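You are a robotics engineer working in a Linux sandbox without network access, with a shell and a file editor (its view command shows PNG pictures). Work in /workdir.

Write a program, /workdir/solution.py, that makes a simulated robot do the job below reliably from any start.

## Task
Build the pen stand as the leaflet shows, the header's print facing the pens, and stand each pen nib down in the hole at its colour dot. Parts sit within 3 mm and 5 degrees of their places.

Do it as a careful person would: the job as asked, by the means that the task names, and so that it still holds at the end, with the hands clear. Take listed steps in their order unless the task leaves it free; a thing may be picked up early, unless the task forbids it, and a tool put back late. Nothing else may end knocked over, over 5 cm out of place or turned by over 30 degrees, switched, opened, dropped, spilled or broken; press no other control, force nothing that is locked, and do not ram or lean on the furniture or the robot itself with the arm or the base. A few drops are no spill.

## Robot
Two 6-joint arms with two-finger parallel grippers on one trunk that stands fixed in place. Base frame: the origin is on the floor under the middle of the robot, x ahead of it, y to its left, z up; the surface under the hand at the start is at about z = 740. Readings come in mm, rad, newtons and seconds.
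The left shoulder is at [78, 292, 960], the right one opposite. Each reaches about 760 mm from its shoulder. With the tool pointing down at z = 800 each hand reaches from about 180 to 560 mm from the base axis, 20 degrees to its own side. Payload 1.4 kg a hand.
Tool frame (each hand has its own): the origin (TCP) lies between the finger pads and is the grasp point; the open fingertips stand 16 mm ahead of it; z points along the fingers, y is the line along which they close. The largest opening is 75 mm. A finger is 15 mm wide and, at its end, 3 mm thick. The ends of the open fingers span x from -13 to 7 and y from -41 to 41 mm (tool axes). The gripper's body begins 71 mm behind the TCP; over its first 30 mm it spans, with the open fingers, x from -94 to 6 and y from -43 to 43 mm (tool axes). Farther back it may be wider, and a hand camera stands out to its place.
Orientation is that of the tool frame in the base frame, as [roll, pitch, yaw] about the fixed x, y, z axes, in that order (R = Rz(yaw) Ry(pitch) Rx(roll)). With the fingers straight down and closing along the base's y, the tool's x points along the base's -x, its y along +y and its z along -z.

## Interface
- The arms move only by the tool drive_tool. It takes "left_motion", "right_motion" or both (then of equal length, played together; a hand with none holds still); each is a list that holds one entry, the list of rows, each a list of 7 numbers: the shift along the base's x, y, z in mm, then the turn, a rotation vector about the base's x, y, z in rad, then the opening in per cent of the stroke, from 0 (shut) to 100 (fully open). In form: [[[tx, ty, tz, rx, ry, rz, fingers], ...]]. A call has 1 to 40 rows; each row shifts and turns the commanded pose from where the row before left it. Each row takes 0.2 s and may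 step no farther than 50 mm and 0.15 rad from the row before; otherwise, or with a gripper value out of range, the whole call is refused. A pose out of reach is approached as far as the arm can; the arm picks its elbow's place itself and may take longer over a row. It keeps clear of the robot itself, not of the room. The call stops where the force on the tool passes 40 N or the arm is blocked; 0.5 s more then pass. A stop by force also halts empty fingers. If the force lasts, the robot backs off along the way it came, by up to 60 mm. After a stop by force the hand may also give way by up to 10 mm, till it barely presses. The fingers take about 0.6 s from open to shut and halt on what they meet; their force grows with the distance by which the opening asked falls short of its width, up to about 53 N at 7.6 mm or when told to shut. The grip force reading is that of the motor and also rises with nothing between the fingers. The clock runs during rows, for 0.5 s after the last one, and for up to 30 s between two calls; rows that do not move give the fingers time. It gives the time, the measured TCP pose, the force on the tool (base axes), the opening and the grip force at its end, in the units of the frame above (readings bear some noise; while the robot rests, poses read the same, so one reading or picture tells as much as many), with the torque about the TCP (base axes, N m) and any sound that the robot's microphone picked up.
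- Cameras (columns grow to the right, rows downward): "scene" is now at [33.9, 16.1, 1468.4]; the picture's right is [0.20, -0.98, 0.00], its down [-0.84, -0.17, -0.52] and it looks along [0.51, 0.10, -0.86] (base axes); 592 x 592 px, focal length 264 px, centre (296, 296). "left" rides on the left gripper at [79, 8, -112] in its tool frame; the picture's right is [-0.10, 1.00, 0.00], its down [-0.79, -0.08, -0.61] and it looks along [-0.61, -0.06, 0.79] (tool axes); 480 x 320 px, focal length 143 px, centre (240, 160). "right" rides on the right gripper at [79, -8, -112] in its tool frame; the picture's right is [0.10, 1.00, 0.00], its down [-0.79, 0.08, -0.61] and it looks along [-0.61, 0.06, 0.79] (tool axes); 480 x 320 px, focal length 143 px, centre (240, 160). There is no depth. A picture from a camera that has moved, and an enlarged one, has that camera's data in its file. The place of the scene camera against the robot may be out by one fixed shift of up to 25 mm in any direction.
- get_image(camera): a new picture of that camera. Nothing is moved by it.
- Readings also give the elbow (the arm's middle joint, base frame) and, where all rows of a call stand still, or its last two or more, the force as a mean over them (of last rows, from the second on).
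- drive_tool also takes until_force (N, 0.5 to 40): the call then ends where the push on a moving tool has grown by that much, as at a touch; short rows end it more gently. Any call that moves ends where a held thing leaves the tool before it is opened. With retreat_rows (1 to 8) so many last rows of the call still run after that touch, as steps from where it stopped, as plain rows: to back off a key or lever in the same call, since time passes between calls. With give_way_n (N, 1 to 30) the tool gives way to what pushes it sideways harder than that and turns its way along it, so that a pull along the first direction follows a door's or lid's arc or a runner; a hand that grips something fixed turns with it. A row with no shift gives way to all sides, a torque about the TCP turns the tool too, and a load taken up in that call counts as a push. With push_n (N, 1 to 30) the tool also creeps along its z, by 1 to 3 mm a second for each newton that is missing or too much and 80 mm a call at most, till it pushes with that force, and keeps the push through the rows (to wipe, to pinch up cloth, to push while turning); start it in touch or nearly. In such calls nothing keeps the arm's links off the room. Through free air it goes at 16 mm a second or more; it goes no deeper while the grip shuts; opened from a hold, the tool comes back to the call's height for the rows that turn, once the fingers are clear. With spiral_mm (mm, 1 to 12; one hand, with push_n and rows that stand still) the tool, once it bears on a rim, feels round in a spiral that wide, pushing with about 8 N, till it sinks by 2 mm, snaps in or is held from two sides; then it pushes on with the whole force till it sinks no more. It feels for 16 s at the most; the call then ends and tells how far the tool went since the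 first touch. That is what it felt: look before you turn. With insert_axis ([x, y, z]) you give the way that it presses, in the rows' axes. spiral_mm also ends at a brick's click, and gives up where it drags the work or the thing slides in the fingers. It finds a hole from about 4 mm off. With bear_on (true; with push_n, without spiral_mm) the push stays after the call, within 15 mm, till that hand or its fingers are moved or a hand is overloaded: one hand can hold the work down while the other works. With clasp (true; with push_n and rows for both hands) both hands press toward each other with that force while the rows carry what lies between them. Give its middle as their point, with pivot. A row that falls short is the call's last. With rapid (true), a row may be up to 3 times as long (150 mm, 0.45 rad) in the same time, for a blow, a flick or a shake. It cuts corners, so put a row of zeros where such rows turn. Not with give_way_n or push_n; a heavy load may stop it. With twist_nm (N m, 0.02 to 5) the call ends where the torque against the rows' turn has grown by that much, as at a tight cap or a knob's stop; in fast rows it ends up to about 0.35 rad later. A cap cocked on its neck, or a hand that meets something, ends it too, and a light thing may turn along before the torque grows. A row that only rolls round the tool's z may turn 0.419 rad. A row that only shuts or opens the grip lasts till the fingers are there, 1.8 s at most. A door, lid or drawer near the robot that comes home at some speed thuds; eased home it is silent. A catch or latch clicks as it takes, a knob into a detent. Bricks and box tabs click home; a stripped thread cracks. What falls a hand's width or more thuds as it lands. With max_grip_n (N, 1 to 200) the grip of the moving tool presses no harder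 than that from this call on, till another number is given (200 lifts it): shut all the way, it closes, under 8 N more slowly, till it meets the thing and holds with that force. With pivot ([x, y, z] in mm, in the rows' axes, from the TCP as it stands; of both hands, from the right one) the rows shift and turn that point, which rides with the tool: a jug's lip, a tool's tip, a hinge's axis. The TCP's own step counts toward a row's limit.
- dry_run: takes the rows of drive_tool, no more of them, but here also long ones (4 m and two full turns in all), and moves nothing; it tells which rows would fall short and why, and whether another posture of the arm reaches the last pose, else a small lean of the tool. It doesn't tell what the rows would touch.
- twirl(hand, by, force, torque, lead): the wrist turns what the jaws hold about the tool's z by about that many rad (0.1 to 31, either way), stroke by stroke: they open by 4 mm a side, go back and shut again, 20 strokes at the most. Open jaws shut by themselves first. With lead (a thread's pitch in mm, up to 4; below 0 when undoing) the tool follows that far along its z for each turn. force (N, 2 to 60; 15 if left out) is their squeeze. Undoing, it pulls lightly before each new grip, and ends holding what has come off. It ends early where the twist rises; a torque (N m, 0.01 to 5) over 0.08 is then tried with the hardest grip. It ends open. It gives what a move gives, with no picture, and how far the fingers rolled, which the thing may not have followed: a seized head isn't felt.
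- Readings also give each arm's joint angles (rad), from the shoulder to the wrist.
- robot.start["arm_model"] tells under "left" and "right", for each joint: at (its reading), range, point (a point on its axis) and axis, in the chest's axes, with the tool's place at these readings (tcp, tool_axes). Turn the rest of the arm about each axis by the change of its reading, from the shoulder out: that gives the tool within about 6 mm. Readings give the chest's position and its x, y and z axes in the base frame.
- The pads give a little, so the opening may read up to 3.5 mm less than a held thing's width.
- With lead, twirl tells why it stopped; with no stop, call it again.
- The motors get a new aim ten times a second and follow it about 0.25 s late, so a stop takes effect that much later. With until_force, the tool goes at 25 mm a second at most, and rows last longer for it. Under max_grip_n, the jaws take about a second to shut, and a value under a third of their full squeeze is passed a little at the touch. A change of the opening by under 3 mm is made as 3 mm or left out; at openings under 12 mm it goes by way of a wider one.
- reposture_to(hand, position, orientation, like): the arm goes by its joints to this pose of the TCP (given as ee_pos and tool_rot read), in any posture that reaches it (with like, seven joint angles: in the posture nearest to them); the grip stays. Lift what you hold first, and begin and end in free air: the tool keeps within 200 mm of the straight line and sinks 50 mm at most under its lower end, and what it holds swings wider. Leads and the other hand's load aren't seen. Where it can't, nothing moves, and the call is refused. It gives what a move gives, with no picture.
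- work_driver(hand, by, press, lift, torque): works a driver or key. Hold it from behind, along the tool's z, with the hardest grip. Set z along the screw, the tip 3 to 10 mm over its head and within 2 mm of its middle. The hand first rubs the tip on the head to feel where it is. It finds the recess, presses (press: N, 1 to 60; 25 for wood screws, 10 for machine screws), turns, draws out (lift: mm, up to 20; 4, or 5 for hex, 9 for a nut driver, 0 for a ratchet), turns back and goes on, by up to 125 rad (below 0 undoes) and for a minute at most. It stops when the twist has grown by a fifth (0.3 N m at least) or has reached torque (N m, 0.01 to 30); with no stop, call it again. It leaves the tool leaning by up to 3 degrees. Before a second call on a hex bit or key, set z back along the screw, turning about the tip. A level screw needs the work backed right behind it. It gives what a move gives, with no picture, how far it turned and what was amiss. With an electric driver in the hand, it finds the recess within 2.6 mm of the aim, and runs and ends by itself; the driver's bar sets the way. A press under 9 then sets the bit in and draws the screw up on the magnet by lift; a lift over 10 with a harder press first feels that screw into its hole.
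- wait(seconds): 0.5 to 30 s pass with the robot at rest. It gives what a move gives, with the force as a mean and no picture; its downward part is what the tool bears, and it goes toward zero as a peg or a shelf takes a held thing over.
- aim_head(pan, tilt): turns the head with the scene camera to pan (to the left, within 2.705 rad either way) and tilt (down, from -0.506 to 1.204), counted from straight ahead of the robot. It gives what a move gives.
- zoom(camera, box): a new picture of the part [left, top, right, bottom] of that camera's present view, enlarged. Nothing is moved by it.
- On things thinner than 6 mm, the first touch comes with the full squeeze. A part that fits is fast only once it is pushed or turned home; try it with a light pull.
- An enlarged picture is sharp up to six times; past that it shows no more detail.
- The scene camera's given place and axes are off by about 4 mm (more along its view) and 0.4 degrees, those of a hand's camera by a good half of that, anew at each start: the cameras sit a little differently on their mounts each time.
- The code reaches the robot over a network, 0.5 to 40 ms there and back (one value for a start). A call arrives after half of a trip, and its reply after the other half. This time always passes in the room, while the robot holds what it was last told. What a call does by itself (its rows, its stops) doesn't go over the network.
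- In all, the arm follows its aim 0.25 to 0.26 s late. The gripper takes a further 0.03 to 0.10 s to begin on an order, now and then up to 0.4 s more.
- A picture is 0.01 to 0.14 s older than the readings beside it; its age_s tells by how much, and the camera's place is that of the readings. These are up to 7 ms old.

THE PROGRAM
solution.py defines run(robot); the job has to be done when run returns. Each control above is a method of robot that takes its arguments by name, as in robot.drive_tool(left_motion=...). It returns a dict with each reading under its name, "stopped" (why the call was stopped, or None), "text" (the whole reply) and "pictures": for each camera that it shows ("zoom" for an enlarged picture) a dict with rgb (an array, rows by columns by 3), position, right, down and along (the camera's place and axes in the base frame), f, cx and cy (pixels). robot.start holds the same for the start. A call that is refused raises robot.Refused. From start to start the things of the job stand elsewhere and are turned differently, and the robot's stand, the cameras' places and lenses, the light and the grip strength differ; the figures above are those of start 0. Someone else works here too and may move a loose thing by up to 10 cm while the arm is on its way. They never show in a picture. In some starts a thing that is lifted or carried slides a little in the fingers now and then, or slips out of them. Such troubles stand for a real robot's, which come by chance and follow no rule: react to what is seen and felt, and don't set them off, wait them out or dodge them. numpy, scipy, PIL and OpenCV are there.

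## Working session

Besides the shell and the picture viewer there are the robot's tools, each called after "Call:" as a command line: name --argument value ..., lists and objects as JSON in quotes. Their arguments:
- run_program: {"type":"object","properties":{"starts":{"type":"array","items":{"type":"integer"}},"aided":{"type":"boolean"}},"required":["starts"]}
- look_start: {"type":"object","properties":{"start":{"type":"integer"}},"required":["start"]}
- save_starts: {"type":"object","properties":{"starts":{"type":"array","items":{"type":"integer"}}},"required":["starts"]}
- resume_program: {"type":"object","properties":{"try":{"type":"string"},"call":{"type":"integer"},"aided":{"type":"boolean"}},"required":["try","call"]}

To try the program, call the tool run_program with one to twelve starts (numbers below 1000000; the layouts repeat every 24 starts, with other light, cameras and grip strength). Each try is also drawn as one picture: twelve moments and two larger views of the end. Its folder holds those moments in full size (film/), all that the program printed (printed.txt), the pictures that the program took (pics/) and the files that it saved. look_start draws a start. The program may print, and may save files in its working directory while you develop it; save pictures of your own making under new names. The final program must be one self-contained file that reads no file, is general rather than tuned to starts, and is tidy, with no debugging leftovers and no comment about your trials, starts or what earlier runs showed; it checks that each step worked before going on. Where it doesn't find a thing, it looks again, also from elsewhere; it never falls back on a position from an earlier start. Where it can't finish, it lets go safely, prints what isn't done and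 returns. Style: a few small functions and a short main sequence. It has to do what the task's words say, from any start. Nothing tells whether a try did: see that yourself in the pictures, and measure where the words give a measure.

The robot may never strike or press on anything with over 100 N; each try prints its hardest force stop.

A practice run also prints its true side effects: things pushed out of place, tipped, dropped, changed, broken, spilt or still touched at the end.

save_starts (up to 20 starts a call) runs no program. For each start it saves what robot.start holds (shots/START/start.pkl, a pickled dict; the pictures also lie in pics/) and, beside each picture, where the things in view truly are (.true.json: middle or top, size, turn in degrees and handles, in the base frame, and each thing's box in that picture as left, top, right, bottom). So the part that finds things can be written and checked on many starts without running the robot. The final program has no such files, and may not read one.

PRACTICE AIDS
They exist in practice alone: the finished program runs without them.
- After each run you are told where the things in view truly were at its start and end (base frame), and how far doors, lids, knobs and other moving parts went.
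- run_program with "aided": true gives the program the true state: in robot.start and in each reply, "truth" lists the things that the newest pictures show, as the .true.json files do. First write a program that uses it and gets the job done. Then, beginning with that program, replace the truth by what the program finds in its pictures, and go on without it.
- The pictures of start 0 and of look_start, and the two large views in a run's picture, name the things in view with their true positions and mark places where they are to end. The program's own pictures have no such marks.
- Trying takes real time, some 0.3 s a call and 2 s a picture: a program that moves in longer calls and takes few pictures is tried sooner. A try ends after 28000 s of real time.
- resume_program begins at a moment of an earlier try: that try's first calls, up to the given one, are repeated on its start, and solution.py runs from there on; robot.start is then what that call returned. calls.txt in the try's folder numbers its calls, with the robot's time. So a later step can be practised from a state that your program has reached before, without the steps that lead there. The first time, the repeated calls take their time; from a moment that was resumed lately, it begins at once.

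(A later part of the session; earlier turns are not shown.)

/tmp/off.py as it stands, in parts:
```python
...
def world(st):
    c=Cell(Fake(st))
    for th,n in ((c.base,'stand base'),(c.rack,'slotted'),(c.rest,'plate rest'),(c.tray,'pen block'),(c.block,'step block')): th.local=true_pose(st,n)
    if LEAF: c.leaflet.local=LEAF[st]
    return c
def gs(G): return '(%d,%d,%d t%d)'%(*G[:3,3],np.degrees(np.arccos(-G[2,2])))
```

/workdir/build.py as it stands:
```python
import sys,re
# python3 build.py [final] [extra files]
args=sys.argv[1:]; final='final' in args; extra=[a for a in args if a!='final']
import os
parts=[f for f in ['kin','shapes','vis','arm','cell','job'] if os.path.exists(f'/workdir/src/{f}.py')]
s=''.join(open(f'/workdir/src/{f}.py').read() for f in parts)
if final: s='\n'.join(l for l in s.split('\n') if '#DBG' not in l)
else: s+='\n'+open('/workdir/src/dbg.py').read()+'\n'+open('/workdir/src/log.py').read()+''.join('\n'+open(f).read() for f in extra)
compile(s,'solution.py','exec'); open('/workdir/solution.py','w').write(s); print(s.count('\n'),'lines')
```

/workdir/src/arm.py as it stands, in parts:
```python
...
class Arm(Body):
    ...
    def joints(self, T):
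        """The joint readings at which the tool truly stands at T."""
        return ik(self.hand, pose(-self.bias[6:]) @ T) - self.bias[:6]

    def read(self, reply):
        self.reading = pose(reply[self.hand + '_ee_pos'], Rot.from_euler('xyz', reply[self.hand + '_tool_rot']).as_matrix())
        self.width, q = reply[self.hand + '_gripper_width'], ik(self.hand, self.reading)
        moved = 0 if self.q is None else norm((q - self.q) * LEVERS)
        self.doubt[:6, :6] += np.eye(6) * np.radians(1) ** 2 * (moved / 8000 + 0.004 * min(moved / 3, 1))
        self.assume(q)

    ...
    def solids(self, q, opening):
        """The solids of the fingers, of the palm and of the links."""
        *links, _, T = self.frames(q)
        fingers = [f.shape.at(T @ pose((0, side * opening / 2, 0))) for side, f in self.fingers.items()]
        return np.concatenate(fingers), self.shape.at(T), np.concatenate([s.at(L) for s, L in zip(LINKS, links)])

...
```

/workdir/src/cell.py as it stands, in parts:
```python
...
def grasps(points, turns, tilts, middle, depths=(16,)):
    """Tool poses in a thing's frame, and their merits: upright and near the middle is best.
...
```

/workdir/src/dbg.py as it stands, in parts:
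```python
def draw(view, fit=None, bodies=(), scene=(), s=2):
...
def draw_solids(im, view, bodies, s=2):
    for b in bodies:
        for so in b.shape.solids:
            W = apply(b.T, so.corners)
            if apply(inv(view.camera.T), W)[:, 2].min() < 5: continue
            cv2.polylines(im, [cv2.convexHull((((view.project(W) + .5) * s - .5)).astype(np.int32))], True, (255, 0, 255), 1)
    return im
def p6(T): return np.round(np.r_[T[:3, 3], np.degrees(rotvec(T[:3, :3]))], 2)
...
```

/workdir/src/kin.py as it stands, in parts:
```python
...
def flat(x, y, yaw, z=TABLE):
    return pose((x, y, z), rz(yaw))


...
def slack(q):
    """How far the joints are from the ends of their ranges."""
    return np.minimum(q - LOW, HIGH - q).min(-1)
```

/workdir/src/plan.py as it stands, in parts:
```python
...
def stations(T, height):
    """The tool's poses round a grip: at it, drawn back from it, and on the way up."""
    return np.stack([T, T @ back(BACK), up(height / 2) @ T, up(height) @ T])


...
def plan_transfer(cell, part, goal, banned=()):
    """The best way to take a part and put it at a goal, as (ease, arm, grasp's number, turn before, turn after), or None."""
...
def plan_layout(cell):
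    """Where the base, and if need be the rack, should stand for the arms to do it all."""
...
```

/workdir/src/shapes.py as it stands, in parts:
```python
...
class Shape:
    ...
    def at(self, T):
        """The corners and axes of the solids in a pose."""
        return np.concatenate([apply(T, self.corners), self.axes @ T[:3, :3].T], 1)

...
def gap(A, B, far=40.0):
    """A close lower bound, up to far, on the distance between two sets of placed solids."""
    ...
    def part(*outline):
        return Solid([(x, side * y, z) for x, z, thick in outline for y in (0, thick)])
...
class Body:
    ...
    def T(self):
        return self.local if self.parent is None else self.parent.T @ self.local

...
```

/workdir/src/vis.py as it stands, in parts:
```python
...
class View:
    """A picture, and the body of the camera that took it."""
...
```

```bash
cd /workdir; cat src/arm.py
```

```text
# ---------------------------------------------------------------- the arms

STROKE = 75.0
STICKING = np.radians([0.1, 0.45, -0.45, 0.25, 0.4, 0.2])
LEVERS = np.array([450, 450, 380, 280, 220, 150])
ROOM = Shape(box((0, 1000), (-900, 900), (600, TABLE)), box((-100, 162), (-430, 430), (860, 895)), box((-60, 50), (-50, 50), (895, 1500)),
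             box((0, 1000), (690, 900), (600, 1100)), box((0, 1000), (-900, -690), (600, 1100))).at(np.eye(4))


class Trouble(Exception):
    """A step went wrong and has to be begun again."""


def eased(n):
    t = np.arange(1, n + 1) / n
    return t * t * (3 - 2 * t)


def row_between(A, B):
    return np.r_[B[:3, 3] - A[:3, 3], rotvec(B[:3, :3] @ A[:3, :3].T)]


class Arm(Body):
    """An arm. As a body it is the tool where it truly stands: the readings, put right by six joint offsets and a shift."""

    def __init__(self, robot, hand):
        super().__init__(np.eye(4), palm_shape(-SIGN[hand]), name=hand + ' hand')
        self.robot, self.hand, self.load, self.q, self.opening = robot, hand, None, None, STROKE
        self.bias, self.doubt = np.zeros(9), np.diag(np.r_[np.radians([0.8, 0.5, 0.8, 2.5, 2.2, 2.5]), 15, 13, 4] ** 2)
        self.fingers = {side: Body(np.eye(4), finger_shape(side), self) for side in (-1, 1)}
        self.links = [Body(np.eye(4), shape) for shape in LINKS]
        self.read(robot.start)
        self.aim, self.trim = self.reading, np.zeros(6)
        self.mount = inv(self.reading) @ camera_pose(robot.start['pictures'][hand])
        self.camera = Body(self.mount, parent=self, name=hand, doubt=spread((1.5, 1.5, 3.5), 0.1))

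    def bodies(self):
        return [self, *self.fingers.values(), *self.links]

    def frames(self, q):
        return pose(self.bias[6:]) @ link_frames(self.hand, q + self.bias[:6])

    def joints(self, T):
        """The joint readings at which the tool truly stands at T."""
        return ik(self.hand, pose(-self.bias[6:]) @ T) - self.bias[:6]

    def read(self, reply):
        self.reading = pose(reply[self.hand + '_ee_pos'], Rot.from_euler('xyz', reply[self.hand + '_tool_rot']).as_matrix())
        self.width, q = reply[self.hand + '_gripper_width'], ik(self.hand, self.reading)
        moved = 0 if self.q is None else norm((q - self.q) * LEVERS)
        self.doubt[:6, :6] += np.eye(6) * np.radians(1) ** 2 * (moved / 8000 + 0.004 * min(moved / 3, 1))
        self.assume(q)

    def assume(self, q):
        """Put the arm's bodies where these joint readings have them."""
        self.q = q
        *links, _, self.local = self.frames(q)
        for body, T in zip(self.links, links):
            body.local = T
        for side, finger in self.fingers.items():
            finger.local = pose((0, side * self.width / 2, 0))

    def slopes(self):
        """How the tool moves, in its own axes, with each of the nine errors."""
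        T = self.frames(self.q)[-1]
        turns = [twist(inv(T) @ self.frames(self.q + dq)[-1]) * 1e4 for dq in np.eye(6) / 1e4]
        return np.column_stack(turns + [np.r_[axis, 0, 0, 0] for axis in T[:3, :3]])

    def root(self):
        return self.slopes() @ np.linalg.cholesky(self.doubt)

    def learn(self, z, cov):
        L, J = np.linalg.cholesky(self.doubt), self.slopes()
        self.bias = self.bias + L @ z
        self.bias += L @ np.linalg.pinv(J @ L) @ twist(inv(self.frames(self.q)[-1]) @ self.local)
        self.doubt = L @ cov @ L.T
        self.assume(self.q)

    def solids(self, q, opening):
        """The solids of the fingers, of the palm and of the links."""
        *links, _, T = self.frames(q)
        fingers = [f.shape.at(T @ pose((0, side * opening / 2, 0))) for side, f in self.fingers.items()]
        return np.concatenate(fingers), self.shape.at(T), np.concatenate([s.at(L) for s, L in zip(LINKS, links)])

    def room(self, q, obstacles):
        """How much room the arm and its load have at these joint readings."""
        fingers, palm, links = self.solids(q, self.width)
        hand = [fingers, palm] + ([self.load.shape.at(self.frames(q)[-1] @ self.load.local)] if self.load else [])
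        return min(gap(np.concatenate(hand + [links[1:]]), obstacles, 60), gap(np.concatenate(hand), links[:2], 60))

    def play(self, path):
        """Drive through poses that are given as readings."""
        for start in range(0, len(path), 40):
            poses = [self.aim] + path[start:start + 40]
            rows = [[*map(float, row_between(A, B)), self.opening / STROKE * 100] for A, B in zip(poses, poses[1:])]
            reply = self.robot.drive_tool(**{self.hand + '_motion': [rows]})
            self.read(reply)
            self.aim = poses[-1]
            why = reply['stopped'] or next((reply[key] for key in reply if 'out of reach' in key), None)
            if why:
                self.aim = self.reading
                raise Trouble(f'the {self.name} stopped: {why}')

    def sweep(self, route):
        """Move through joint readings, easing into each of them."""
        path = []
        for a, b in zip([ik(self.hand, self.aim)] + route, route):
            for n in itertools.count(2 + int(norm((b - a) * LEVERS) / 60)):
                poses = [fk(self.hand, a + t * (b - a)) for t in (0, *eased(n))]
                steps = np.array([row_between(A, B) for A, B in zip(poses, poses[1:])])
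                if norm(steps[:, :3]).max() < 42 and norm(steps[:, 3:]).max() < 0.135:
                    break
            path += poses[1:]
        self.play(path)

    def command(self, T, shake=0):
        """The pose to ask for so that the tool comes to T."""
        q = self.joints(T)
        if slack(q) < 0.015:
            raise Trouble(f'the {self.name} cannot reach there')
        return fk(self.hand, (q + self.trim + shake * STICKING).clip(LOW + 0.004, HIGH - 0.004))

    def slide(self, T, pace=10, shakes=()):
        """Move straight to T. Small shakes of the joints at the end free them from their friction."""
        end = self.command(T)
        step = row_between(self.aim, end)
        n = 1 + int(max(norm(step[:3]), 300 * norm(step[3:])) / pace + 0.6)
        self.play([blend(self.aim, end, t) for t in eased(n)] + [self.command(T, k) for k in shakes])

    def settle(self, T, points, within, tries=4):
        """Bring the tool to T until the given points, which ride with it, are within so many mm of their places."""
        for n in range(tries):
            self.slide(T, shakes=(-1) ** n * np.array([2, -1.8, 1.6, -1.4, 1.2, -1, 0]))
            error = norm(apply(self.T, points) - apply(T, points)).max()
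            log('    settle', self.hand, p6(inv(T) @ self.T), round(error, 1), np.degrees(self.trim))  #DBG
            if error < within:
                return
            self.trim = (self.trim + 0.45 * (self.joints(T) - self.q)).clip(-0.012, 0.012)

    def grip(self, opening):
        self.opening = min(opening, STROKE)
        self.play([self.aim])

    def relax(self):
        """Aim at the pose that the tool has, so that it presses on nothing."""
        self.slide(self.T)


def find_route(arm, goal, obstacles, margin=22):
    """Joint readings that lead the arm to a goal in straight stretches: two random trees, then shortcuts."""
    ends = [(q, arm.room(q, obstacles) - 2) for q in (arm.q, goal)]

    def advance(a, b):
        length, t = norm((b - a) * LEVERS) + 1e-6, 0
        while t < 1:
            q = a + t * (b - a)
            spare = arm.room(q, obstacles) - min([margin] + [room + 0.12 * norm((q - end) * LEVERS) for end, room in ends])
            if spare < 0:
                return max(0, t - 25 / length)
            t += (7 + spare) / length
        return 1

    def grow(tree, target):
        way = min(tree, key=lambda w: norm((w[-1] - target) * LEVERS))
        t = advance(way[-1], target)
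        if t > 0:
            tree.append(way + [way[-1] + t * (target - way[-1])])
        return t

    rng, trees = np.random.default_rng(), ([[arm.q]], [[goal]])
    route = [arm.q, goal] if advance(arm.q, goal) == 1 else None
    for i in range(0 if route else 700):
        around = trees[i % 2][rng.integers(len(trees[i % 2]))][-1]
        target = (around + rng.normal(size=6) / LEVERS * rng.uniform(20, 140)).clip(LOW + 0.06, HIGH - 0.06)
        if grow(trees[i % 2], target) and grow(trees[1 - i % 2], trees[i % 2][-1][-1]) == 1:
            route = trees[0][-1] + trees[1][-1][-2::-1]
            break
    if not route:
        raise Trouble(f'the {arm.name} finds no free way')
    for _ in range(12 if len(route) > 2 else 0):
        i, (s, t) = rng.integers(1, len(route) - 1), rng.uniform(0.2, 1, 2)
        a, b = route[i] + s * (route[i - 1] - route[i]), route[i] + t * (route[i + 1] - route[i])
        if advance(a, b) == 1:
            route[i:i + 1] = [a, b]
    stops = [0]
    while stops[-1] < len(route) - 1:
        here = stops[-1]
        stops.append(next(k for k in range(len(route) - 1, here, -1) if k == here + 1 or advance(route[here], route[k]) == 1))
    return [route[k] for k in stops[1:]]
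```

```bash
cd /workdir; cat src/cell.py
```

```text
# ---------------------------------------------------------------- the things and how they are seen

WHITE, GREEN, BLUE, WOOD = (200, 203, 210), (60, 145, 130), (92, 132, 152), (150, 112, 72)
TABLE_TOP = np.array(rect(450, 0, 560, 1000, TABLE) + rect(800, 0, 0, 600, 1010))
HALF_TURNS = np.stack([flat(0, 0, a, 0) for a in (0, np.pi)])
ALL_TURNS = np.stack([flat(0, 0, a, 0) for a in np.arange(24) * np.pi / 12])


def grasps(points, turns, tilts, middle, depths=(16,)):
    """Tool poses in a thing's frame, and their merits: upright and near the middle is best.

    The fingertips reach past the point by the depth.
    """
    options = list(itertools.product(np.array(points, float), np.radians(turns), np.radians(tilts), depths))
    return (np.stack([pose(p, rz(turn) @ ry(-tilt) @ DOWN) @ pose((0, 0, depth - 16)) for p, turn, tilt, depth in options]),
            np.array([depth / 200 - abs(tilt) / 8 - norm(p[:2] - middle) / 500 for p, _, tilt, depth in options]))


class Thing(Body):
    """Something on the table, with its colour and the ways to grip it across its width."""

    def __init__(self, name, shape, tint, local=np.eye(4), parent=None, width=0, grips=(None, None), turns=HALF_TURNS[:1]):
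        super().__init__(local, shape, parent, name)
        self.tint, self.width, (self.grasps, self.merits), self.turns = tint, width, grips, turns


class Part(Thing):
    """A thing that goes into the stand.

    It is lifted by lift to clear its holder and lowered by drop to its place in the base's frame.
    Over the last stretch, depth, its guides are in their slots.
    """

    def __init__(self, *args, place, guides, lift, drop, depth, **kw):
        super().__init__(*args, **kw)
        self.place, self.guides, self.lift, self.drop, self.depth = place, np.array(guides, float), lift, drop, depth


def make_things():
    """The things of the job, the parts in the leaflet's order, each in the holder that it comes in."""
    rims = [((x, 55, 22), 0) for x in (-40, 0, 40)] + [((x, 18, 22), 90) for x in (-82, 82)]
    rims = [grasps([p], (turn, turn + 180), (0, 15, -15, 30, -30, 45, -45), (0, 0), (5.5,)) for p, turn in rims]
    base = Thing('base', base_shape(), WHITE, width=31, grips=[np.concatenate(v) for v in zip(*rims)])
    handle = grasps([(y, -60, 64) for y in (16, 38)], (0, 180), range(-60, 61, 15), (0, -60))
    rack = Thing('rack', slab(170, 170, 26, 1), WOOD, width=5, grips=handle)
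    rest, tray = Thing('plate rest', rest_shape(), WOOD), Thing('pen block', slab(220, 50, 40, 1), WOOD)
    grips = grasps([(0, 28, 98), (0, 14, 92), (0, 42, 92), (0, -28, 55), (0, -12, 50)], (90, -90), range(-60, 61, 15), (0, 12))
    panels = [Part(name + ' side panel', panel_shape(), WHITE, local, rack, 5, grips, place=pose((x, -10, 7)),
                   guides=[(0, -40, 0), (0, 40, 0)], lift=32, drop=34, depth=15)
              for name, local, x in (('right', flat(8, -60, np.pi / 2, 11), 80), ('left', flat(8, -5, -np.pi / 2, 11), -80))]
    grips = grasps([(x, 0, 32) for x in (0, 20, -20, 40, -40)], (0,), range(-60, 61, 10), (0, 0))
    block = Part('step block', block_shape(), GREEN, np.eye(4), None, 42, grips, HALF_TURNS, place=pose((0, 18, 14)),
                 guides=rect(0, 0, 132, 42, 0), lift=25, drop=75, depth=8)
    points = [(x, 0, 225) for x in (0, 30, -30, 60, -60)] + [(x, 0, z) for x in (-62, 62) for z in (195, 165, 135, 105)]
    header = Part('header', header_shape(), WHITE, pose((0, 54.5, 11), rx(-0.04)), rack, 3, grasps(points, (0, 180), range(-90, 91, 10), (0, 0)),
                  place=pose((0, 56, 7)), guides=[(-60, 0, 0), (60, 0, 0)], lift=30, drop=32, depth=15)
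    grips = grasps([(s * x, 0, 3) for s in (1, -1) for x in (12, 35, 58, 68, 74, 80, 86)], (0,), range(-60, 61, 10), (0, 0), (3.5, 6, 9))
    plates = [Part(name + ' plate', plate_shape(holes), BLUE, pose((0, y, 14)), rest, 46, grips, HALF_TURNS, place=pose(place),
                   guides=[(-80, 0, 0), (80, 0, 0)], lift=25, drop=28, depth=10)
              for name, holes, y, place in (('front', FRONT_HOLES, 40, (0, -38, 72)), ('back', BACK_HOLES, -40, (0, 18, 114)))]
    grips, holes = grasps([(0, 0, 132)], (0,), range(0, 71, 10), (0, 0)), [(x, 18, 40) for x in BACK_HOLES] + [(x, -38, 6) for x in FRONT_HOLES]
    pens = [Part('pen', pen_shape(), None, pose((x, 0, 6)), tray, 11, grips, ALL_TURNS, place=pose(hole), guides=[(0, 0, 0), (0, 0, 60)],
                 lift=50, drop=98, depth=80 if hole[1] > 0 else 72) for x, hole in zip(SPARE_HOLES, holes)]
    return [base, rack, rest, tray, Thing('leaflet', leaflet_shape(), WHITE), *panels, block, header, *plates, *pens]


def chroma(rgb):
    return (np.array(rgb) + 12) / (np.sum(rgb) + 36)


def on_table(shift, turn):
    return spread((shift, shift, 0), (0, 0, turn))


class Cell:
    """The robot and everything round it, as far as it is known."""

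    def __init__(self, robot):
        self.robot, self.things, self.arms = robot, make_things(), [Arm(robot, hand) for hand in SIGN]
        self.base, self.rack, self.rest, self.tray, self.leaflet, *self.parts = self.things
        self.block, self.header, self.pens = self.parts[2], self.parts[3], self.parts[6:]
        self.lenses, T = robot.start['pictures'], camera_pose(robot.start['pictures']['scene'])
        self.head = Body(pose(T[:3, 3]), doubt=spread((0, 0, 14), (0.4, 0.4, 0)))
        self.eye = Body(pose(R=T[:3, :3]), parent=self.head, name='scene')

    def group(self, thing):
        return [thing] + [t for t in self.things if t.parent is thing]

    def scene(self):
        return self.things + [b for arm in self.arms for b in arm.bodies()]

    def other(self, arm):
        return self.arms[arm is self.arms[0]]

    def obstacles(self, *but):
        return np.concatenate([ROOM, solids_of([t for t in self.things if t not in but])])

    def shoot(self, camera, points, pad=8):
        """An enlarged picture of the given points."""
        whole = View(self.lenses[camera.name], camera)
        uv = whole.project(points).clip(0, whole.size)
        half = np.maximum(np.ptp(uv, axis=0) / 2 + pad, 40)
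        half = np.minimum((half / whole.size).max(), 0.5) * whole.size
        middle = ((uv.min(0) + uv.max(0)) / 2).clip(half, whole.size - half)
        reply = self.robot.zoom(camera=camera.name, box=[round(v) for v in (*(middle - half), *(middle + half))])
        pic, = reply['pictures'].values()
        if camera is not self.eye:
            camera.parent.assume(ik(camera.name, camera_pose(pic) @ inv(camera.parent.mount)))
        return View(pic, camera)


def corners(*bodies):
    return solids_of(bodies)[:, :16].reshape(-1, 3)


def likeness(view, thing, scene):
    """How well the picture's colour at a thing agrees with the thing's own, from 0 to 1."""
    colour = view.colour(apply(thing.T, np.vstack([s.spots for s in thing.shape.solids])), scene, thing)
    return np.exp(-(norm(chroma(colour) - chroma(thing.tint)) / 0.14) ** 2)


def best_pose(cell, thing, view, poses, scene):
    """Try a thing, with what it holds, in each of the poses, and leave it in the one that fits the picture best."""
    group, ranked = cell.group(thing), []
    for thing.local in poses:
        thing.doubt = on_table(7, 4)
        fit = Fit([cell.head, thing], scene + group).add(view, *group)
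        colour = np.mean([likeness(view, t, scene + group) for t in group if t.tint is not None])
        ranked.append((fit.support(*group) * (0.4 + 0.6 * colour), len(ranked), thing.local))
        fit.undo()
    score, _, thing.local = max(ranked)
    log('find', thing.name, np.round(sorted(r[0] for r in ranked)[::-1][:4], 2), p6(thing.T))  #DBG
    return score


def find(cell, thing, table, scene):
    """Search the whole table for a thing. Gives a close view of it."""
    if best_pose(cell, thing, table, scan_table(table, cell.group(thing), [np.eye(4)]), scene) > 0.45:
        view = cell.shoot(cell.eye, corners(*cell.group(thing)))
        if best_pose(cell, thing, view, thing.local @ HALF_TURNS, scene) > 0.45:
            return view
    raise Trouble(f'the {thing.name} is not to be seen')


def survey(cell):
    """Find everything, and set the scene camera right by the things' known sizes and the level table."""
    table, views, found = cell.shoot(cell.eye, TABLE_TOP), {}, []
    for thing in cell.things:
        if thing.parent is None:
            views[thing] = find(cell, thing, table, found)
            found += cell.group(thing)
    del views[cell.leaflet]
    for part in cell.parts:
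        if part.parent:
            part.doubt = spread((1, 1, 0.2), 1.5) if part in cell.pens else spread((1, 1, 0.2), (1 if part is cell.header else 0.2, 0.2, 0.7))
    fit = Fit([cell.head, *views, *(p for p in cell.parts if p.parent)], cell.things)
    for thing, view in views.items():
        for member in cell.group(thing):
            fit.add(view, member)
    fit.keep()
    log('survey', p6(cell.head.T), [round(fit.support(t), 2) for t in cell.things])  #DBG
    cell.head.doubt = spread(0, 0)
    for pen in cell.pens:
        pen.tint = views[cell.tray].colour(apply(pen.T, [(0, 0, z) for z in range(124, 143, 2)]))


def look(cell, arms, *groups, around=None):
    """Measure groups of things, and with them the arms, in new pictures from the scene camera and the hands' cameras."""
    things = [t for group in groups for t in group]
    fit = Fit([*arms, *things], cell.scene())
    for camera in [cell.eye] + [arm.camera for arm in arms]:
        view = cell.shoot(camera, corners(*things) if around is None else around)
        for group in groups:
            fit.add(view, *group)
    snap(cell, fit)  #DBG
    return fit
```

```bash
cd /workdir; cat src/plan.py; cat /tmp/off.py; cat src/dbg.py src/log.py
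```

```text
# ---------------------------------------------------------------- choosing grips, viewpoints and places

BACK, WIDE, NARROW = 45, 24, 10


def up(height):
    return pose((0, 0, height))


def back(distance):
    return pose((0, 0, -distance))


def stations(T, height):
    """The tool's poses round a grip: at it, drawn back from it, and on the way up."""
    return np.stack([T, T @ back(BACK), up(height / 2) @ T, up(height) @ T])


def fits(arm, qs, opening, obstacles, own):
    """Whether the arm has room at each of these joint readings; at the first two also from the thing that it grips."""
    for n, q in enumerate(qs):
        fingers, palm, links = arm.solids(q, opening)
        if (gap(fingers, obstacles, 3) < 2.5 or gap(palm, obstacles, 8) < 7 or gap(links[1:], obstacles, 15) < 14
                or n < 2 and gap(np.concatenate([palm, links[2:]]), own, 7) < 6):
            return False
    return True


def plan_transfer(cell, part, goal, banned=()):
    """The best way to take a part and put it at a goal, as (ease, arm, grasp's number, turn before, turn after), or None."""
    obstacles, options = cell.obstacles(part), []
    ends = ((part.T, part.lift, part.width + WIDE), (goal, part.drop, part.width + NARROW))
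    qs = {(arm, k): arm.joints(stations(T @ part.turns @ part.grasps[:, None], height))
          for arm in cell.arms for k, (T, height, _) in enumerate(ends)}
    for arm in cell.arms:
        ease = np.minimum(slack(qs[arm, 0]).min(0)[:, :, None], slack(qs[arm, 1]).min(0)[:, None])
        travel = np.abs(qs[arm, 0][0][:, :, None] - qs[arm, 1][0][:, None]).sum(-1)
        score = np.minimum(ease, 0.25) + part.merits[:, None, None] - 0.015 * travel
        options += [(score[n], ease[n], arm, *n) for n in zip(*np.nonzero(ease > 0.05)) if (arm, n[0]) not in banned]

    @functools.cache
    def free(arm, g, turn, k):
        return fits(arm, qs[arm, k][:, g, turn], ends[k][2], obstacles, part.shape.at(ends[k][0]))

    options.sort(key=lambda option: -option[0])
    return next((o[1:] for o in options if free(*o[2:4], o[5], 1) and free(*o[2:5], 0)), None)


def glide(A, B, turn):
    """Poses on the table from A to B, turning by the given angle."""
    n = 2 + int(max(norm(B[:3, 3] - A[:3, 3]) / 6, abs(turn) / 0.05))
    return np.stack([flat(*(A[:2, 3] + t * (B[:2, 3] - A[:2, 3])), yaw_of(A) + t * turn) for t in np.linspace(0, 1, n)])


def plan_glide(cell, thing, goal):
    """A free way over the table for a thing to a goal, straight or by way of a place to turn at, or None."""
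    start, obstacles = thing.T, cell.obstacles(*cell.group(thing))[1:]
    need = min(10, gap(thing.shape.at(start), obstacles) - 1)
    turn = wrap(yaw_of(goal) - yaw_of(start))
    for turn in [turn] + [turn - np.sign(turn) * 2 * np.pi] * int(abs(turn) > 2):
        ways = [glide(start, goal, turn)]
        for dx, dy in sorted(itertools.product(range(-75, 76, 25), repeat=2), key=norm):
            A, B = (flat(*(start[:2, 3] + goal[:2, 3]) / 2 + (dx, dy), yaw_of(T)) for T in (start, goal))
            ways.append(np.concatenate([glide(start, A, 0), glide(A, B, turn), glide(B, goal, 0)]))
        for way in ways:
            if all(gap(thing.shape.at(way[i]), obstacles, 11) >= need for k in (8, 1) for i in range(0, len(way), k)):
                return way
    return None


def plan_stroke(cell, thing, way):
    """The grip that slides a thing farthest along a way, as (arm, grasp, how many of its poses), or None."""
    obstacles, options = cell.obstacles(*cell.group(thing)), []
    for arm in cell.arms:
        qs = arm.joints(stations(way[:, None] @ thing.grasps, 30))
        ease = np.minimum.accumulate(slack(qs).min(0))
        for g, n in enumerate((ease > 0.06).sum(0)):
            if n > 1:
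                options.append((n / len(way) + min(ease[n - 1, g], 0.2) + thing.merits[g], arm, g, qs[:2, :n, g]))
    best = None
    for _, arm, g, qs in sorted(options, key=lambda option: -option[0]):
        riders = [solids_of(cell.group(thing)[2:]).copy()] if thing is cell.rack else []
        near = np.concatenate([obstacles] + riders)
        n = next((i for i in range(qs.shape[1]) if not fits(arm, qs[:, i], thing.width + WIDE, obstacles if i else near, thing.shape.at(way[i]))), qs.shape[1])
        if n > (best[2] if best else 1):
            best = arm, thing.grasps[g], n
        if n == qs.shape[1]:
            break
    return best


def ease_of_building(cell):
    """How far from their limits the joints can stay while the parts go into the stand, with things as they are now."""
    saved, worst = [(part, part.parent, part.local) for part in cell.parts], 1.0
    for part in cell.parts:
        plan = plan_transfer(cell, part, cell.base.T @ part.place)
        worst = min(worst, plan[0] if plan else 0)
        if not plan:
            log('   no plan for', part.name)  #DBG
            break
        part.parent, part.local = cell.base, part.place
    for part, part.parent, part.local in saved:
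        pass
    return worst


def plan_layout(cell):
    """Where the base, and if need be the rack, should stand for the arms to do it all."""
    base, rack, here, there = cell.base, cell.rack, cell.base.T, cell.rack.T
    fixed = cell.obstacles(base, cell.block)[len(ROOM):]
    spots = [here] + [flat(x, y, np.radians(yaw)) for x in range(330, 471, 20) for y in range(-80, 161, 20) for yaw in (-90, -78)]

    def cost(T):
        away = norm(T[:2, 3] - here[:2, 3]) / 150 + abs(wrap(yaw_of(T) + 1.5)) * 2 + norm((T[:2, 3] - (400, 40)) / (120, 200))
        return away - gap(base.shape.at(T), fixed, 90) / 60 - 0.25 * (T is here)

    spots = sorted((T for T in spots if gap(base.shape.at(T), cell.obstacles(base)[1:]) > 12), key=cost)
    spots = list(itertools.islice((T for T in spots if T is here or plan_glide(cell, base, T) is not None), 6))
    shifts = [flat(there[0, 3] - d, there[1, 3], yaw_of(there) + np.radians(a)) for d, a in ((0, 18), (30, 18), (32, 0))]
    best = (0, None, None)
    for rack.local, base.local in itertools.product([there] + shifts, spots):
        if rack.local is there or gap(rack.shape.at(rack.T), cell.obstacles(*cell.group(rack))[1:]) > 12:
            ease = ease_of_building(cell)
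            log('   layout', p6(base.T), p6(rack.T), round(ease, 2))  #DBG
            best = max(best, (ease, base.local, rack.local), key=lambda option: option[0])
            if ease > 0.1:
                break
    base.local, rack.local = here, there
    return best[1:]
import sys
for f in ('kin','shapes','vis','arm','cell','plan','dbg'): exec(open(f'/workdir/src/{f}.py').read())
log=lambda *a:0
class Fake:
    def __init__(s,st): s.start=pickle.load(open(f'/workdir/shots/{st}/start.pkl','rb'))
LEAF=pickle.load(open('/workdir/leaf.pkl','rb')) if __import__('os').path.exists('/workdir/leaf.pkl') else None
def world(st):
    c=Cell(Fake(st))
    for th,n in ((c.base,'stand base'),(c.rack,'slotted'),(c.rest,'plate rest'),(c.tray,'pen block'),(c.block,'step block')): th.local=true_pose(st,n)
    if LEAF: c.leaflet.local=LEAF[st]
    return c
def gs(G): return '(%d,%d,%d t%d)'%(*G[:3,3],np.degrees(np.arccos(-G[2,2])))
def draw(view, fit=None, bodies=(), scene=(), s=2):
    im = cv2.resize(view.rgb[..., ::-1].astype(np.uint8), None, fx=s, fy=s, interpolation=cv2.INTER_CUBIC)
    def pt(u): return tuple(int(v) for v in np.round(((u + .5) * s - .5) * 16).clip(-1e5, 1e5))
    for e in (fit.sets if fit else []):
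        if e.view is view:
            for u, t, h in zip(e.uv, e.tangent, e.hits):
                cv2.line(im, pt(u - t), pt(u + t), (0, 255, 0) if h else (0, 0, 255), 1, cv2.LINE_AA, 4)
    for b in bodies:
        e = Edges(view, b, scene)
        for u, t in zip(e.uv, e.tangent): cv2.line(im, pt(u - t), pt(u + t), (0, 255, 255), 1, cv2.LINE_AA, 4)
    return im
def draw_solids(im, view, bodies, s=2):
    for b in bodies:
        for so in b.shape.solids:
            W = apply(b.T, so.corners)
            if apply(inv(view.camera.T), W)[:, 2].min() < 5: continue
            cv2.polylines(im, [cv2.convexHull((((view.project(W) + .5) * s - .5)).astype(np.int32))], True, (255, 0, 255), 1)
    return im
def p6(T): return np.round(np.r_[T[:3, 3], np.degrees(rotvec(T[:3, :3]))], 2)
np.set_printoptions(suppress=True, linewidth=200, precision=2)
import json, pickle, time
def true_things(st):
    T={}
    for c in ('scene','left','right'):
        for t in json.load(open(f'/workdir/shots/{st%24}/pics/000_{c}.true.json'))['things']: T[(t['name'],tuple(t['centre']))]=t
    return [T[k] for k in sorted(T)]
def true_pose(st,n): return [flat(*t['centre'][:2],np.radians(t['yaw'])) for t in true_things(st) if n in t['name']][0]
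def load_pic(f):
    p=json.load(open(f[:-4]+'.json')); p['rgb']=cv2.imread(f)[...,::-1]; return p
_LOG=[]
def log(*a):
    with open('log.txt','a') as f: print(*a,file=f)
_N=[0]
def snap(cell, fit):
    views=list({id(e.view):e.view for e in fit.sets}.values()); ims=[draw(v,fit,s=1) for v in views]
    ims=[cv2.resize(i,(i.shape[1]*400//i.shape[0],400),interpolation=cv2.INTER_AREA if i.shape[0]>400 else cv2.INTER_CUBIC) for i in ims]
    _N[0]+=1; cv2.imwrite('look%03d.jpg'%_N[0],np.hstack(ims),[cv2.IMWRITE_JPEG_QUALITY,88])
    bodies=list({id(e.body):e.body for e in fit.sets}.values())
    log('  look',_N[0],' '.join('%s:%s'%(b.name.replace(' ','')[:9],'/'.join('%d'%(100*fit.support(b,view=v)) for v in views)) for b in bodies),'z %.1f'%norm(fit.z))
```

```bash
cd /workdir; sed -i "s/'cell','job'/'cell','plan','job'/" build.py; cat > /tmp/p1.py <<'E'
exec(open('/tmp/off.py').read())
log=print
for st in map(int,sys.argv[1:]):
    c=world(st); t=time.time()
    print('==',st,'base',p6(c.base.T)[[0,1,5]],'rack',p6(c.rack.T)[[0,1,5]],'block',p6(c.block.T)[[0,1,5]],'rest',p6(c.rest.T)[[0,1,5]],'tray',p6(c.tray.T)[[0,1,5]])
    b,r=plan_layout(c)
    print('  ->',None if b is None else (p6(b)[[0,1,5]],p6(r)[[0,1,5]]),round(time.time()-t,1))
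E
timeout 550 python3 /tmp/p1.py 0 1 2 3
```

```text
== 0 base [452. 101. -83.] rack [386. 427. -96.] block [ 299.  158. -114.] rest [ 305. -115.  -96.] tray [ 490. -195. -113.]
   no plan for left side panel
   layout [430. 140. 740.   0.   0. -90.] [386. 427. 740.  -0.  -0. -96.] 0
   no plan for left side panel
   layout [450. 140. 740.   0.   0. -90.] [386. 427. 740.  -0.  -0. -96.] 0
   no plan for left side panel
   layout [452. 101. 740.   0.   0. -83.] [386. 427. 740.  -0.  -0. -96.] 0
   no plan for left side panel
   layout [430. 160. 740.   0.   0. -90.] [386. 427. 740.  -0.  -0. -96.] 0
   no plan for left side panel
   layout [470. 140. 740.   0.   0. -90.] [386. 427. 740.  -0.  -0. -96.] 0
   no plan for left side panel
   layout [430. 120. 740.   0.   0. -90.] [386. 427. 740.  -0.  -0. -96.] 0
   no plan for left side panel
   layout [430. 140. 740.   0.   0. -90.] [386. 427. 740.   0.   0. -78.] 0
   no plan for left side panel
   layout [450. 140. 740.   0.   0. -90.] [386. 427. 740.   0.   0. -78.] 0
   no plan for left side panel
   layout [452. 101. 740.   0.   0. -83.] [386. 427. 740.   0.   0. -78.] 0
   no plan for left side panel
   layout [430. 160. 740.   0.   0. -90.] [386. 427. 740.   0.   0. -78.] 0
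   no plan for left side panel
   layout [470. 140. 740.   0.   0. -90.] [386. 427. 740.   0.   0. -78.] 0
   no plan for left side panel
   layout [430. 120. 740.   0.   0. -90.] [386. 427. 740.   0.   0. -78.] 0
   no plan for left side panel
   layout [430. 140. 740.   0.   0. -90.] [356. 427. 740.   0.   0. -78.] 0
   no plan for left side panel
   layout [450. 140. 740.   0.   0. -90.] [356. 427. 740.   0.   0. -78.] 0
   no plan for left side panel
   layout [452. 101. 740.   0.   0. -83.] [356. 427. 740.   0.   0. -78.] 0
   no plan for left side panel
   layout [430. 160. 740.   0.   0. -90.] [356. 427. 740.   0.   0. -78.] 0
   no plan for left side panel
   layout [470. 140. 740.   0.   0. -90.] [356. 427. 740.   0.   0. -78.] 0
   no plan for left side panel
   layout [430. 120. 740.   0.   0. -90.] [356. 427. 740.   0.   0. -78.] 0
   no plan for left side panel
   layout [430. 140. 740.   0.   0. -90.] [354. 427. 740.  -0.  -0. -96.] 0
   no plan for left side panel
   layout [450. 140. 740.   0.   0. -90.] [354. 427. 740.  -0.  -0. -96.] 0
   no plan for left side panel
   layout [452. 101. 740.   0.   0. -83.] [354. 427. 740.  -0.  -0. -96.] 0
   no plan for left side panel
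   layout [430. 160. 740.   0.   0. -90.] [354. 427. 740.  -0.  -0. -96.] 0
   no plan for left side panel
   layout [470. 140. 740.   0.   0. -90.] [354. 427. 740.  -0.  -0. -96.] 0
   no plan for left side panel
   layout [430. 120. 740.   0.   0. -90.] [354. 427. 740.  -0.  -0. -96.] 0
  -> None 0.6
== 1 base [458.  37. -44.] rack [422. 298. -99.] block [287. -64. 101.] rest [ 345. -281.  -91.] tray [ 541. -212. -105.]
   no plan for left side panel
   layout [410.  20. 740.   0.   0. -90.] [422. 298. 740.  -0.  -0. -99.] 0
   no plan for left side panel
   layout [410.  40. 740.   0.   0. -90.] [422. 298. 740.  -0.  -0. -99.] 0
   no plan for left side panel
   layout [390.  40. 740.   0.   0. -90.] [422. 298. 740.  -0.  -0. -99.] 0
   no plan for left side panel
   layout [390.  20. 740.   0.   0. -78.] [422. 298. 740.  -0.  -0. -99.] 0
   no plan for left side panel
   layout [430.  40. 740.   0.   0. -90.] [422. 298. 740.  -0.  -0. -99.] 0
   no plan for left side panel
   layout [410.   0. 740.   0.   0. -90.] [422. 298. 740.  -0.  -0. -99.] 0
   no plan for left side panel
   layout [410.  20. 740.   0.   0. -90.] [422. 298. 740.   0.   0. -81.] 0
   no plan for left side panel
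   layout [410.  40. 740.   0.   0. -90.] [422. 298. 740.   0.   0. -81.] 0
   no plan for left side panel
   layout [390.  40. 740.   0.   0. -90.] [422. 298. 740.   0.   0. -81.] 0
   no plan for header
   layout [390.  20. 740.   0.   0. -78.] [422. 298. 740.   0.   0. -81.] 0
   no plan for left side panel
   layout [430.  40. 740.   0.   0. -90.] [422. 298. 740.   0.   0. -81.] 0
   no plan for left side panel
   layout [410.   0. 740.   0.   0. -90.] [422. 298. 740.   0.   0. -81.] 0
   no plan for left side panel
   layout [410.  20. 740.   0.   0. -90.] [392. 298. 740.   0.   0. -81.] 0
   no plan for left side panel
   layout [410.  40. 740.   0.   0. -90.] [392. 298. 740.   0.   0. -81.] 0
   no plan for left side panel
   layout [390.  40. 740.   0.   0. -90.] [392. 298. 740.   0.   0. -81.] 0
   no plan for header
   layout [390.  20. 740.   0.   0. -78.] [392. 298. 740.   0.   0. -81.] 0
   no plan for left side panel
   layout [430.  40. 740.   0.   0. -90.] [392. 298. 740.   0.   0. -81.] 0
   no plan for left side panel
   layout [410.   0. 740.   0.   0. -90.] [392. 298. 740.   0.   0. -81.] 0
   no plan for left side panel
   layout [410.  20. 740.   0.   0. -90.] [390. 298. 740.  -0.  -0. -99.] 0
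   no plan for left side panel
   layout [410.  40. 740.   0.   0. -90.] [390. 298. 740.  -0.  -0. -99.] 0
   no plan for left side panel
   layout [390.  40. 740.   0.   0. -90.] [390. 298. 740.  -0.  -0. -99.] 0
   no plan for left side panel
   layout [390.  20. 740.   0.   0. -78.] [390. 298. 740.  -0.  -0. -99.] 0
   no plan for left side panel
   layout [430.  40. 740.   0.   0. -90.] [390. 298. 740.  -0.  -0. -99.] 0
   no plan for left side panel
   layout [410.   0. 740.   0.   0. -90.] [390. 298. 740.  -0.  -0. -99.] 0
  -> None 1.2
== 2 base [ 412.   -5. -180.] rack [362. 331. -93.] block [344. 173.  -3.] rest [ 351. -234. -108.] tray [ 500. -243.  -92.]
   no plan for left side panel
   layout [410.  20. 740.   0.   0. -90.] [362. 331. 740.  -0.  -0. -93.] 0
   no plan for left side panel
   layout [430.  40. 740.   0.   0. -78.] [362. 331. 740.  -0.  -0. -93.] 0
   no plan for left side panel
   layout [390.  20. 740.   0.   0. -90.] [362. 331. 740.  -0.  -0. -93.] 0
   no plan for left side panel
   layout [430.  20. 740.   0.   0. -90.] [362. 331. 740.  -0.  -0. -93.] 0
   no plan for left side panel
   layout [410.  20. 740.   0.   0. -78.] [362. 331. 740.  -0.  -0. -93.] 0
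   no plan for left side panel
   layout [450.  40. 740.   0.   0. -78.] [362. 331. 740.  -0.  -0. -93.] 0
   no plan for left side panel
   layout [410.  20. 740.   0.   0. -90.] [362. 331. 740.   0.   0. -75.] 0
   no plan for left side panel
   layout [430.  40. 740.   0.   0. -78.] [362. 331. 740.   0.   0. -75.] 0
   no plan for left side panel
   layout [390.  20. 740.   0.   0. -90.] [362. 331. 740.   0.   0. -75.] 0
   no plan for left side panel
   layout [430.  20. 740.   0.   0. -90.] [362. 331. 740.   0.   0. -75.] 0
   no plan for left side panel
   layout [410.  20. 740.   0.   0. -78.] [362. 331. 740.   0.   0. -75.] 0
   no plan for left side panel
   layout [450.  40. 740.   0.   0. -78.] [362. 331. 740.   0.   0. -75.] 0
   no plan for left side panel
   layout [410.  20. 740.   0.   0. -90.] [332. 331. 740.   0.   0. -75.] 0
   no plan for left side panel
   layout [430.  40. 740.   0.   0. -78.] [332. 331. 740.   0.   0. -75.] 0
   no plan for left side panel
   layout [390.  20. 740.   0.   0. -90.] [332. 331. 740.   0.   0. -75.] 0
   no plan for left side panel
   layout [430.  20. 740.   0.   0. -90.] [332. 331. 740.   0.   0. -75.] 0
   no plan for left side panel
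   layout [410.  20. 740.   0.   0. -78.] [332. 331. 740.   0.   0. -75.] 0
   no plan for left side panel
   layout [450.  40. 740.   0.   0. -78.] [332. 331. 740.   0.   0. -75.] 0
   no plan for left side panel
   layout [410.  20. 740.   0.   0. -90.] [330. 331. 740.  -0.  -0. -93.] 0
   no plan for left side panel
   layout [430.  40. 740.   0.   0. -78.] [330. 331. 740.  -0.  -0. -93.] 0
   no plan for left side panel
   layout [390.  20. 740.   0.   0. -90.] [330. 331. 740.  -0.  -0. -93.] 0
   no plan for left side panel
   layout [430.  20. 740.   0.   0. -90.] [330. 331. 740.  -0.  -0. -93.] 0
   no plan for left side panel
   layout [410.  20. 740.   0.   0. -78.] [330. 331. 740.  -0.  -0. -93.] 0
   no plan for left side panel
   layout [450.  40. 740.   0.   0. -78.] [330. 331. 740.  -0.  -0. -93.] 0
  -> None 1.1
== 3 base [496.  68. 180.] rack [360. 285. -81.] block [ 335. -100. -179.] rest [ 353. -264.  -79.] tray [ 534. -284. -103.]
   no plan for right side panel
   layout [450.  40. 740.   0.   0. -90.] [360. 285. 740.   0.   0. -81.] 0
   no plan for right side panel
   layout [470.  40. 740.   0.   0. -78.] [360. 285. 740.   0.   0. -81.] 0
   no plan for left side panel
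   layout [430.  40. 740.   0.   0. -90.] [360. 285. 740.   0.   0. -81.] 0
   no plan for right side panel
   layout [470.  40. 740.   0.   0. -90.] [360. 285. 740.   0.   0. -81.] 0
   no plan for right side panel
   layout [410.  40. 740.   0.   0. -90.] [360. 285. 740.   0.   0. -81.] 0
   no plan for right side panel
   layout [390.  40. 740.   0.   0. -90.] [360. 285. 740.   0.   0. -81.] 0
   no plan for front plate
   layout [450.  40. 740.   0.   0. -90.] [360. 285. 740.   0.   0. -63.] 0
   no plan for step block
   layout [470.  40. 740.   0.   0. -78.] [360. 285. 740.   0.   0. -63.] 0
   no plan for back plate
   layout [430.  40. 740.   0.   0. -90.] [360. 285. 740.   0.   0. -63.] 0
   no plan for step block
   layout [470.  40. 740.   0.   0. -90.] [360. 285. 740.   0.   0. -63.] 0
   no plan for step block
   layout [410.  40. 740.   0.   0. -90.] [360. 285. 740.   0.   0. -63.] 0
   no plan for step block
   layout [390.  40. 740.   0.   0. -90.] [360. 285. 740.   0.   0. -63.] 0
   no plan for front plate
   layout [450.  40. 740.   0.   0. -90.] [330. 285. 740.   0.   0. -63.] 0
   no plan for step block
   layout [470.  40. 740.   0.   0. -78.] [330. 285. 740.   0.   0. -63.] 0
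   no plan for back plate
   layout [430.  40. 740.   0.   0. -90.] [330. 285. 740.   0.   0. -63.] 0
   no plan for step block
   layout [470.  40. 740.   0.   0. -90.] [330. 285. 740.   0.   0. -63.] 0
   no plan for step block
   layout [410.  40. 740.   0.   0. -90.] [330. 285. 740.   0.   0. -63.] 0
   no plan for step block
   layout [390.  40. 740.   0.   0. -90.] [330. 285. 740.   0.   0. -63.] 0
   no plan for header
   layout [450.  40. 740.   0.   0. -90.] [328. 285. 740.   0.   0. -81.] 0
   no plan for step block
   layout [470.  40. 740.   0.   0. -78.] [328. 285. 740.   0.   0. -81.] 0
   no plan for left side panel
   layout [430.  40. 740.   0.   0. -90.] [328. 285. 740.   0.   0. -81.] 0
   no plan for left side panel
   layout [470.  40. 740.   0.   0. -90.] [328. 285. 740.   0.   0. -81.] 0
   no plan for left side panel
   layout [410.  40. 740.   0.   0. -90.] [328. 285. 740.   0.   0. -81.] 0
   no plan for left side panel
   layout [390.  40. 740.   0.   0. -90.] [328. 285. 740.   0.   0. -81.] 0
  -> None 2.3
```

View /workdir/start0/pics/000_scene.png

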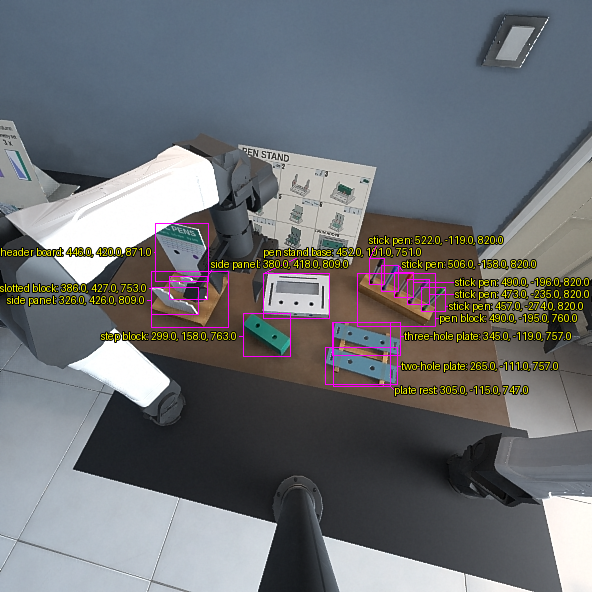

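```bash
cd /workdir; cat > /tmp/why.py <<'E'
def why(cell, part, goal, top=60, minease=0.0):
    obstacles=cell.obstacles(part)
    ends = ((part.T, part.lift, part.width + WIDE), (goal, part.drop, part.width + NARROW))
    for arm in cell.arms:
        qs=[arm.joints(stations(T @ part.turns @ part.grasps[:, None], h)) for T,h,_ in ends]
        sl=[slack(q).min(0) for q in qs]
        rows=[]
        for g in range(len(part.grasps)):
            a,b=sl[0][g].argmax(),sl[1][g].argmax()
            e=min(sl[0][g,a],sl[1][g,b])
            if e>minease:
                s=''
                for k,t in ((0,a),(1,b)):
                    gaps=[]
                    for n,q in enumerate(qs[k][:,g,t]):
                        f,p,l=arm.solids(q,ends[k][2])
                        gaps.append([gap(f,obstacles),gap(p,obstacles),gap(l[1:],obstacles),gap(np.concatenate([p,l[2:]]),part.shape.at(ends[k][0])) if n<2 else 40])
                    s+=' | %.2f %s'%(sl[k][g,t],np.round(np.min(gaps,0)).astype(int))
                G=part.grasps[g]
                rows.append((e,gs(G)+' x%s'%np.round(G[:3,0],1)+s))
        print(arm.hand,len(rows))
        for r in sorted(rows,reverse=True)[:top]: print('  ',r[1])
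E
cat > /tmp/p2.py <<'E'
exec(open('/tmp/off.py').read()); exec(open('/tmp/why.py').read())
c=world(0); c.base.local=flat(430,140,-np.pi/2)
p=c.parts[0]; print(plan_transfer(c,p,c.base.T@p.place)); p.parent,p.local=c.base,p.place
p=c.parts[1]; why(c,p,c.base.T@p.place)
E
python3 /tmp/p2.py
```

```text
(np.float64(0.7689896684716859), <__main__.Arm object at 0x7f3d46900d70>, np.int64(24), np.int64(0), np.int64(0))
left 10
   (0,42,92 t0) x[-0. -1.  0.] | 0.27 [ 23  19 -13  38] | 0.31 [40 40 13 38]
   (0,28,98 t0) x[-0. -1.  0.] | 0.23 [23 19 -7 40] | 0.33 [40 40 14 40]
   (0,-12,50 t14) x[-0.  -1.   0.3] | 0.23 [ 18  17 -42 -15] | 0.20 [ 18  40  13 -15]
   (0,14,92 t0) x[-0. -1.  0.] | 0.19 [ 23  19 -13  38] | 0.39 [40 40 14 38]
   (0,-28,55 t14) x[-0.  -1.   0.3] | 0.18 [ 20  17 -47 -14] | 0.24 [ 23  40  13 -14]
   (0,-12,50 t0) x[-0. -1.  0.] | 0.11 [ 19  18 -45  -4] | 0.60 [19 40 14 -4]
   (0,42,92 t14) x[-0.  -1.  -0.3] | 0.10 [ 22  19 -15  34] | 0.75 [40 40 15 34]
   (0,-28,55 t0) x[-0. -1.  0.] | 0.07 [ 21  18 -44   1] | 0.62 [24 40 15  1]
   (0,28,98 t14) x[-0.  -1.  -0.3] | 0.06 [ 23  19 -10  40] | 0.75 [40 40 16 40]
   (0,14,92 t14) x[-0.  -1.  -0.3] | 0.02 [ 22  19 -17  40] | 0.79 [40 40 17 40]
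right 0
```

```bash
cd /workdir; ls runs/008_start0/pics | head -30; ls runs; cat > /tmp/p3.py <<'E'
exec(open('/tmp/off.py').read())
ims=[]
for st in (0,3):
    c=world(st); v=View(c.robot.start['pictures']['scene'],c.eye)
    im=draw(v,s=3)
    for a in c.arms: draw_solids(im,v,a.links[2:]+[a],s=3)
    ims.append(im[300:1100,300:1100] if st==0 else im[300:1100,200:1000])
cv2.imwrite('/tmp/a.png',np.hstack(ims))
E
python3 /tmp/p3.py
```

```text
000_left.json
000_left.png
000_right.json
000_right.png
000_scene.json
000_scene.png
003_scene.json
003_scene.png
004_zoom.json
004_zoom.png
005_zoom.json
005_zoom.png
006_zoom.json
006_zoom.png
007_zoom.json
007_zoom.png
008_zoom.json
008_zoom.png
009_zoom.json
009_zoom.png
013_zoom.json
013_zoom.png
015_zoom.json
015_zoom.png
017_zoom.json
017_zoom.png
019_zoom.json
019_zoom.png
022_zoom.json
022_zoom.png
002_start1
004_start0
005_start0
006_start0
006_start22
007_start0
007_start22
008_start0
008_start14
008_start16
008_start22
009_start22
010_start14
011_start17
```

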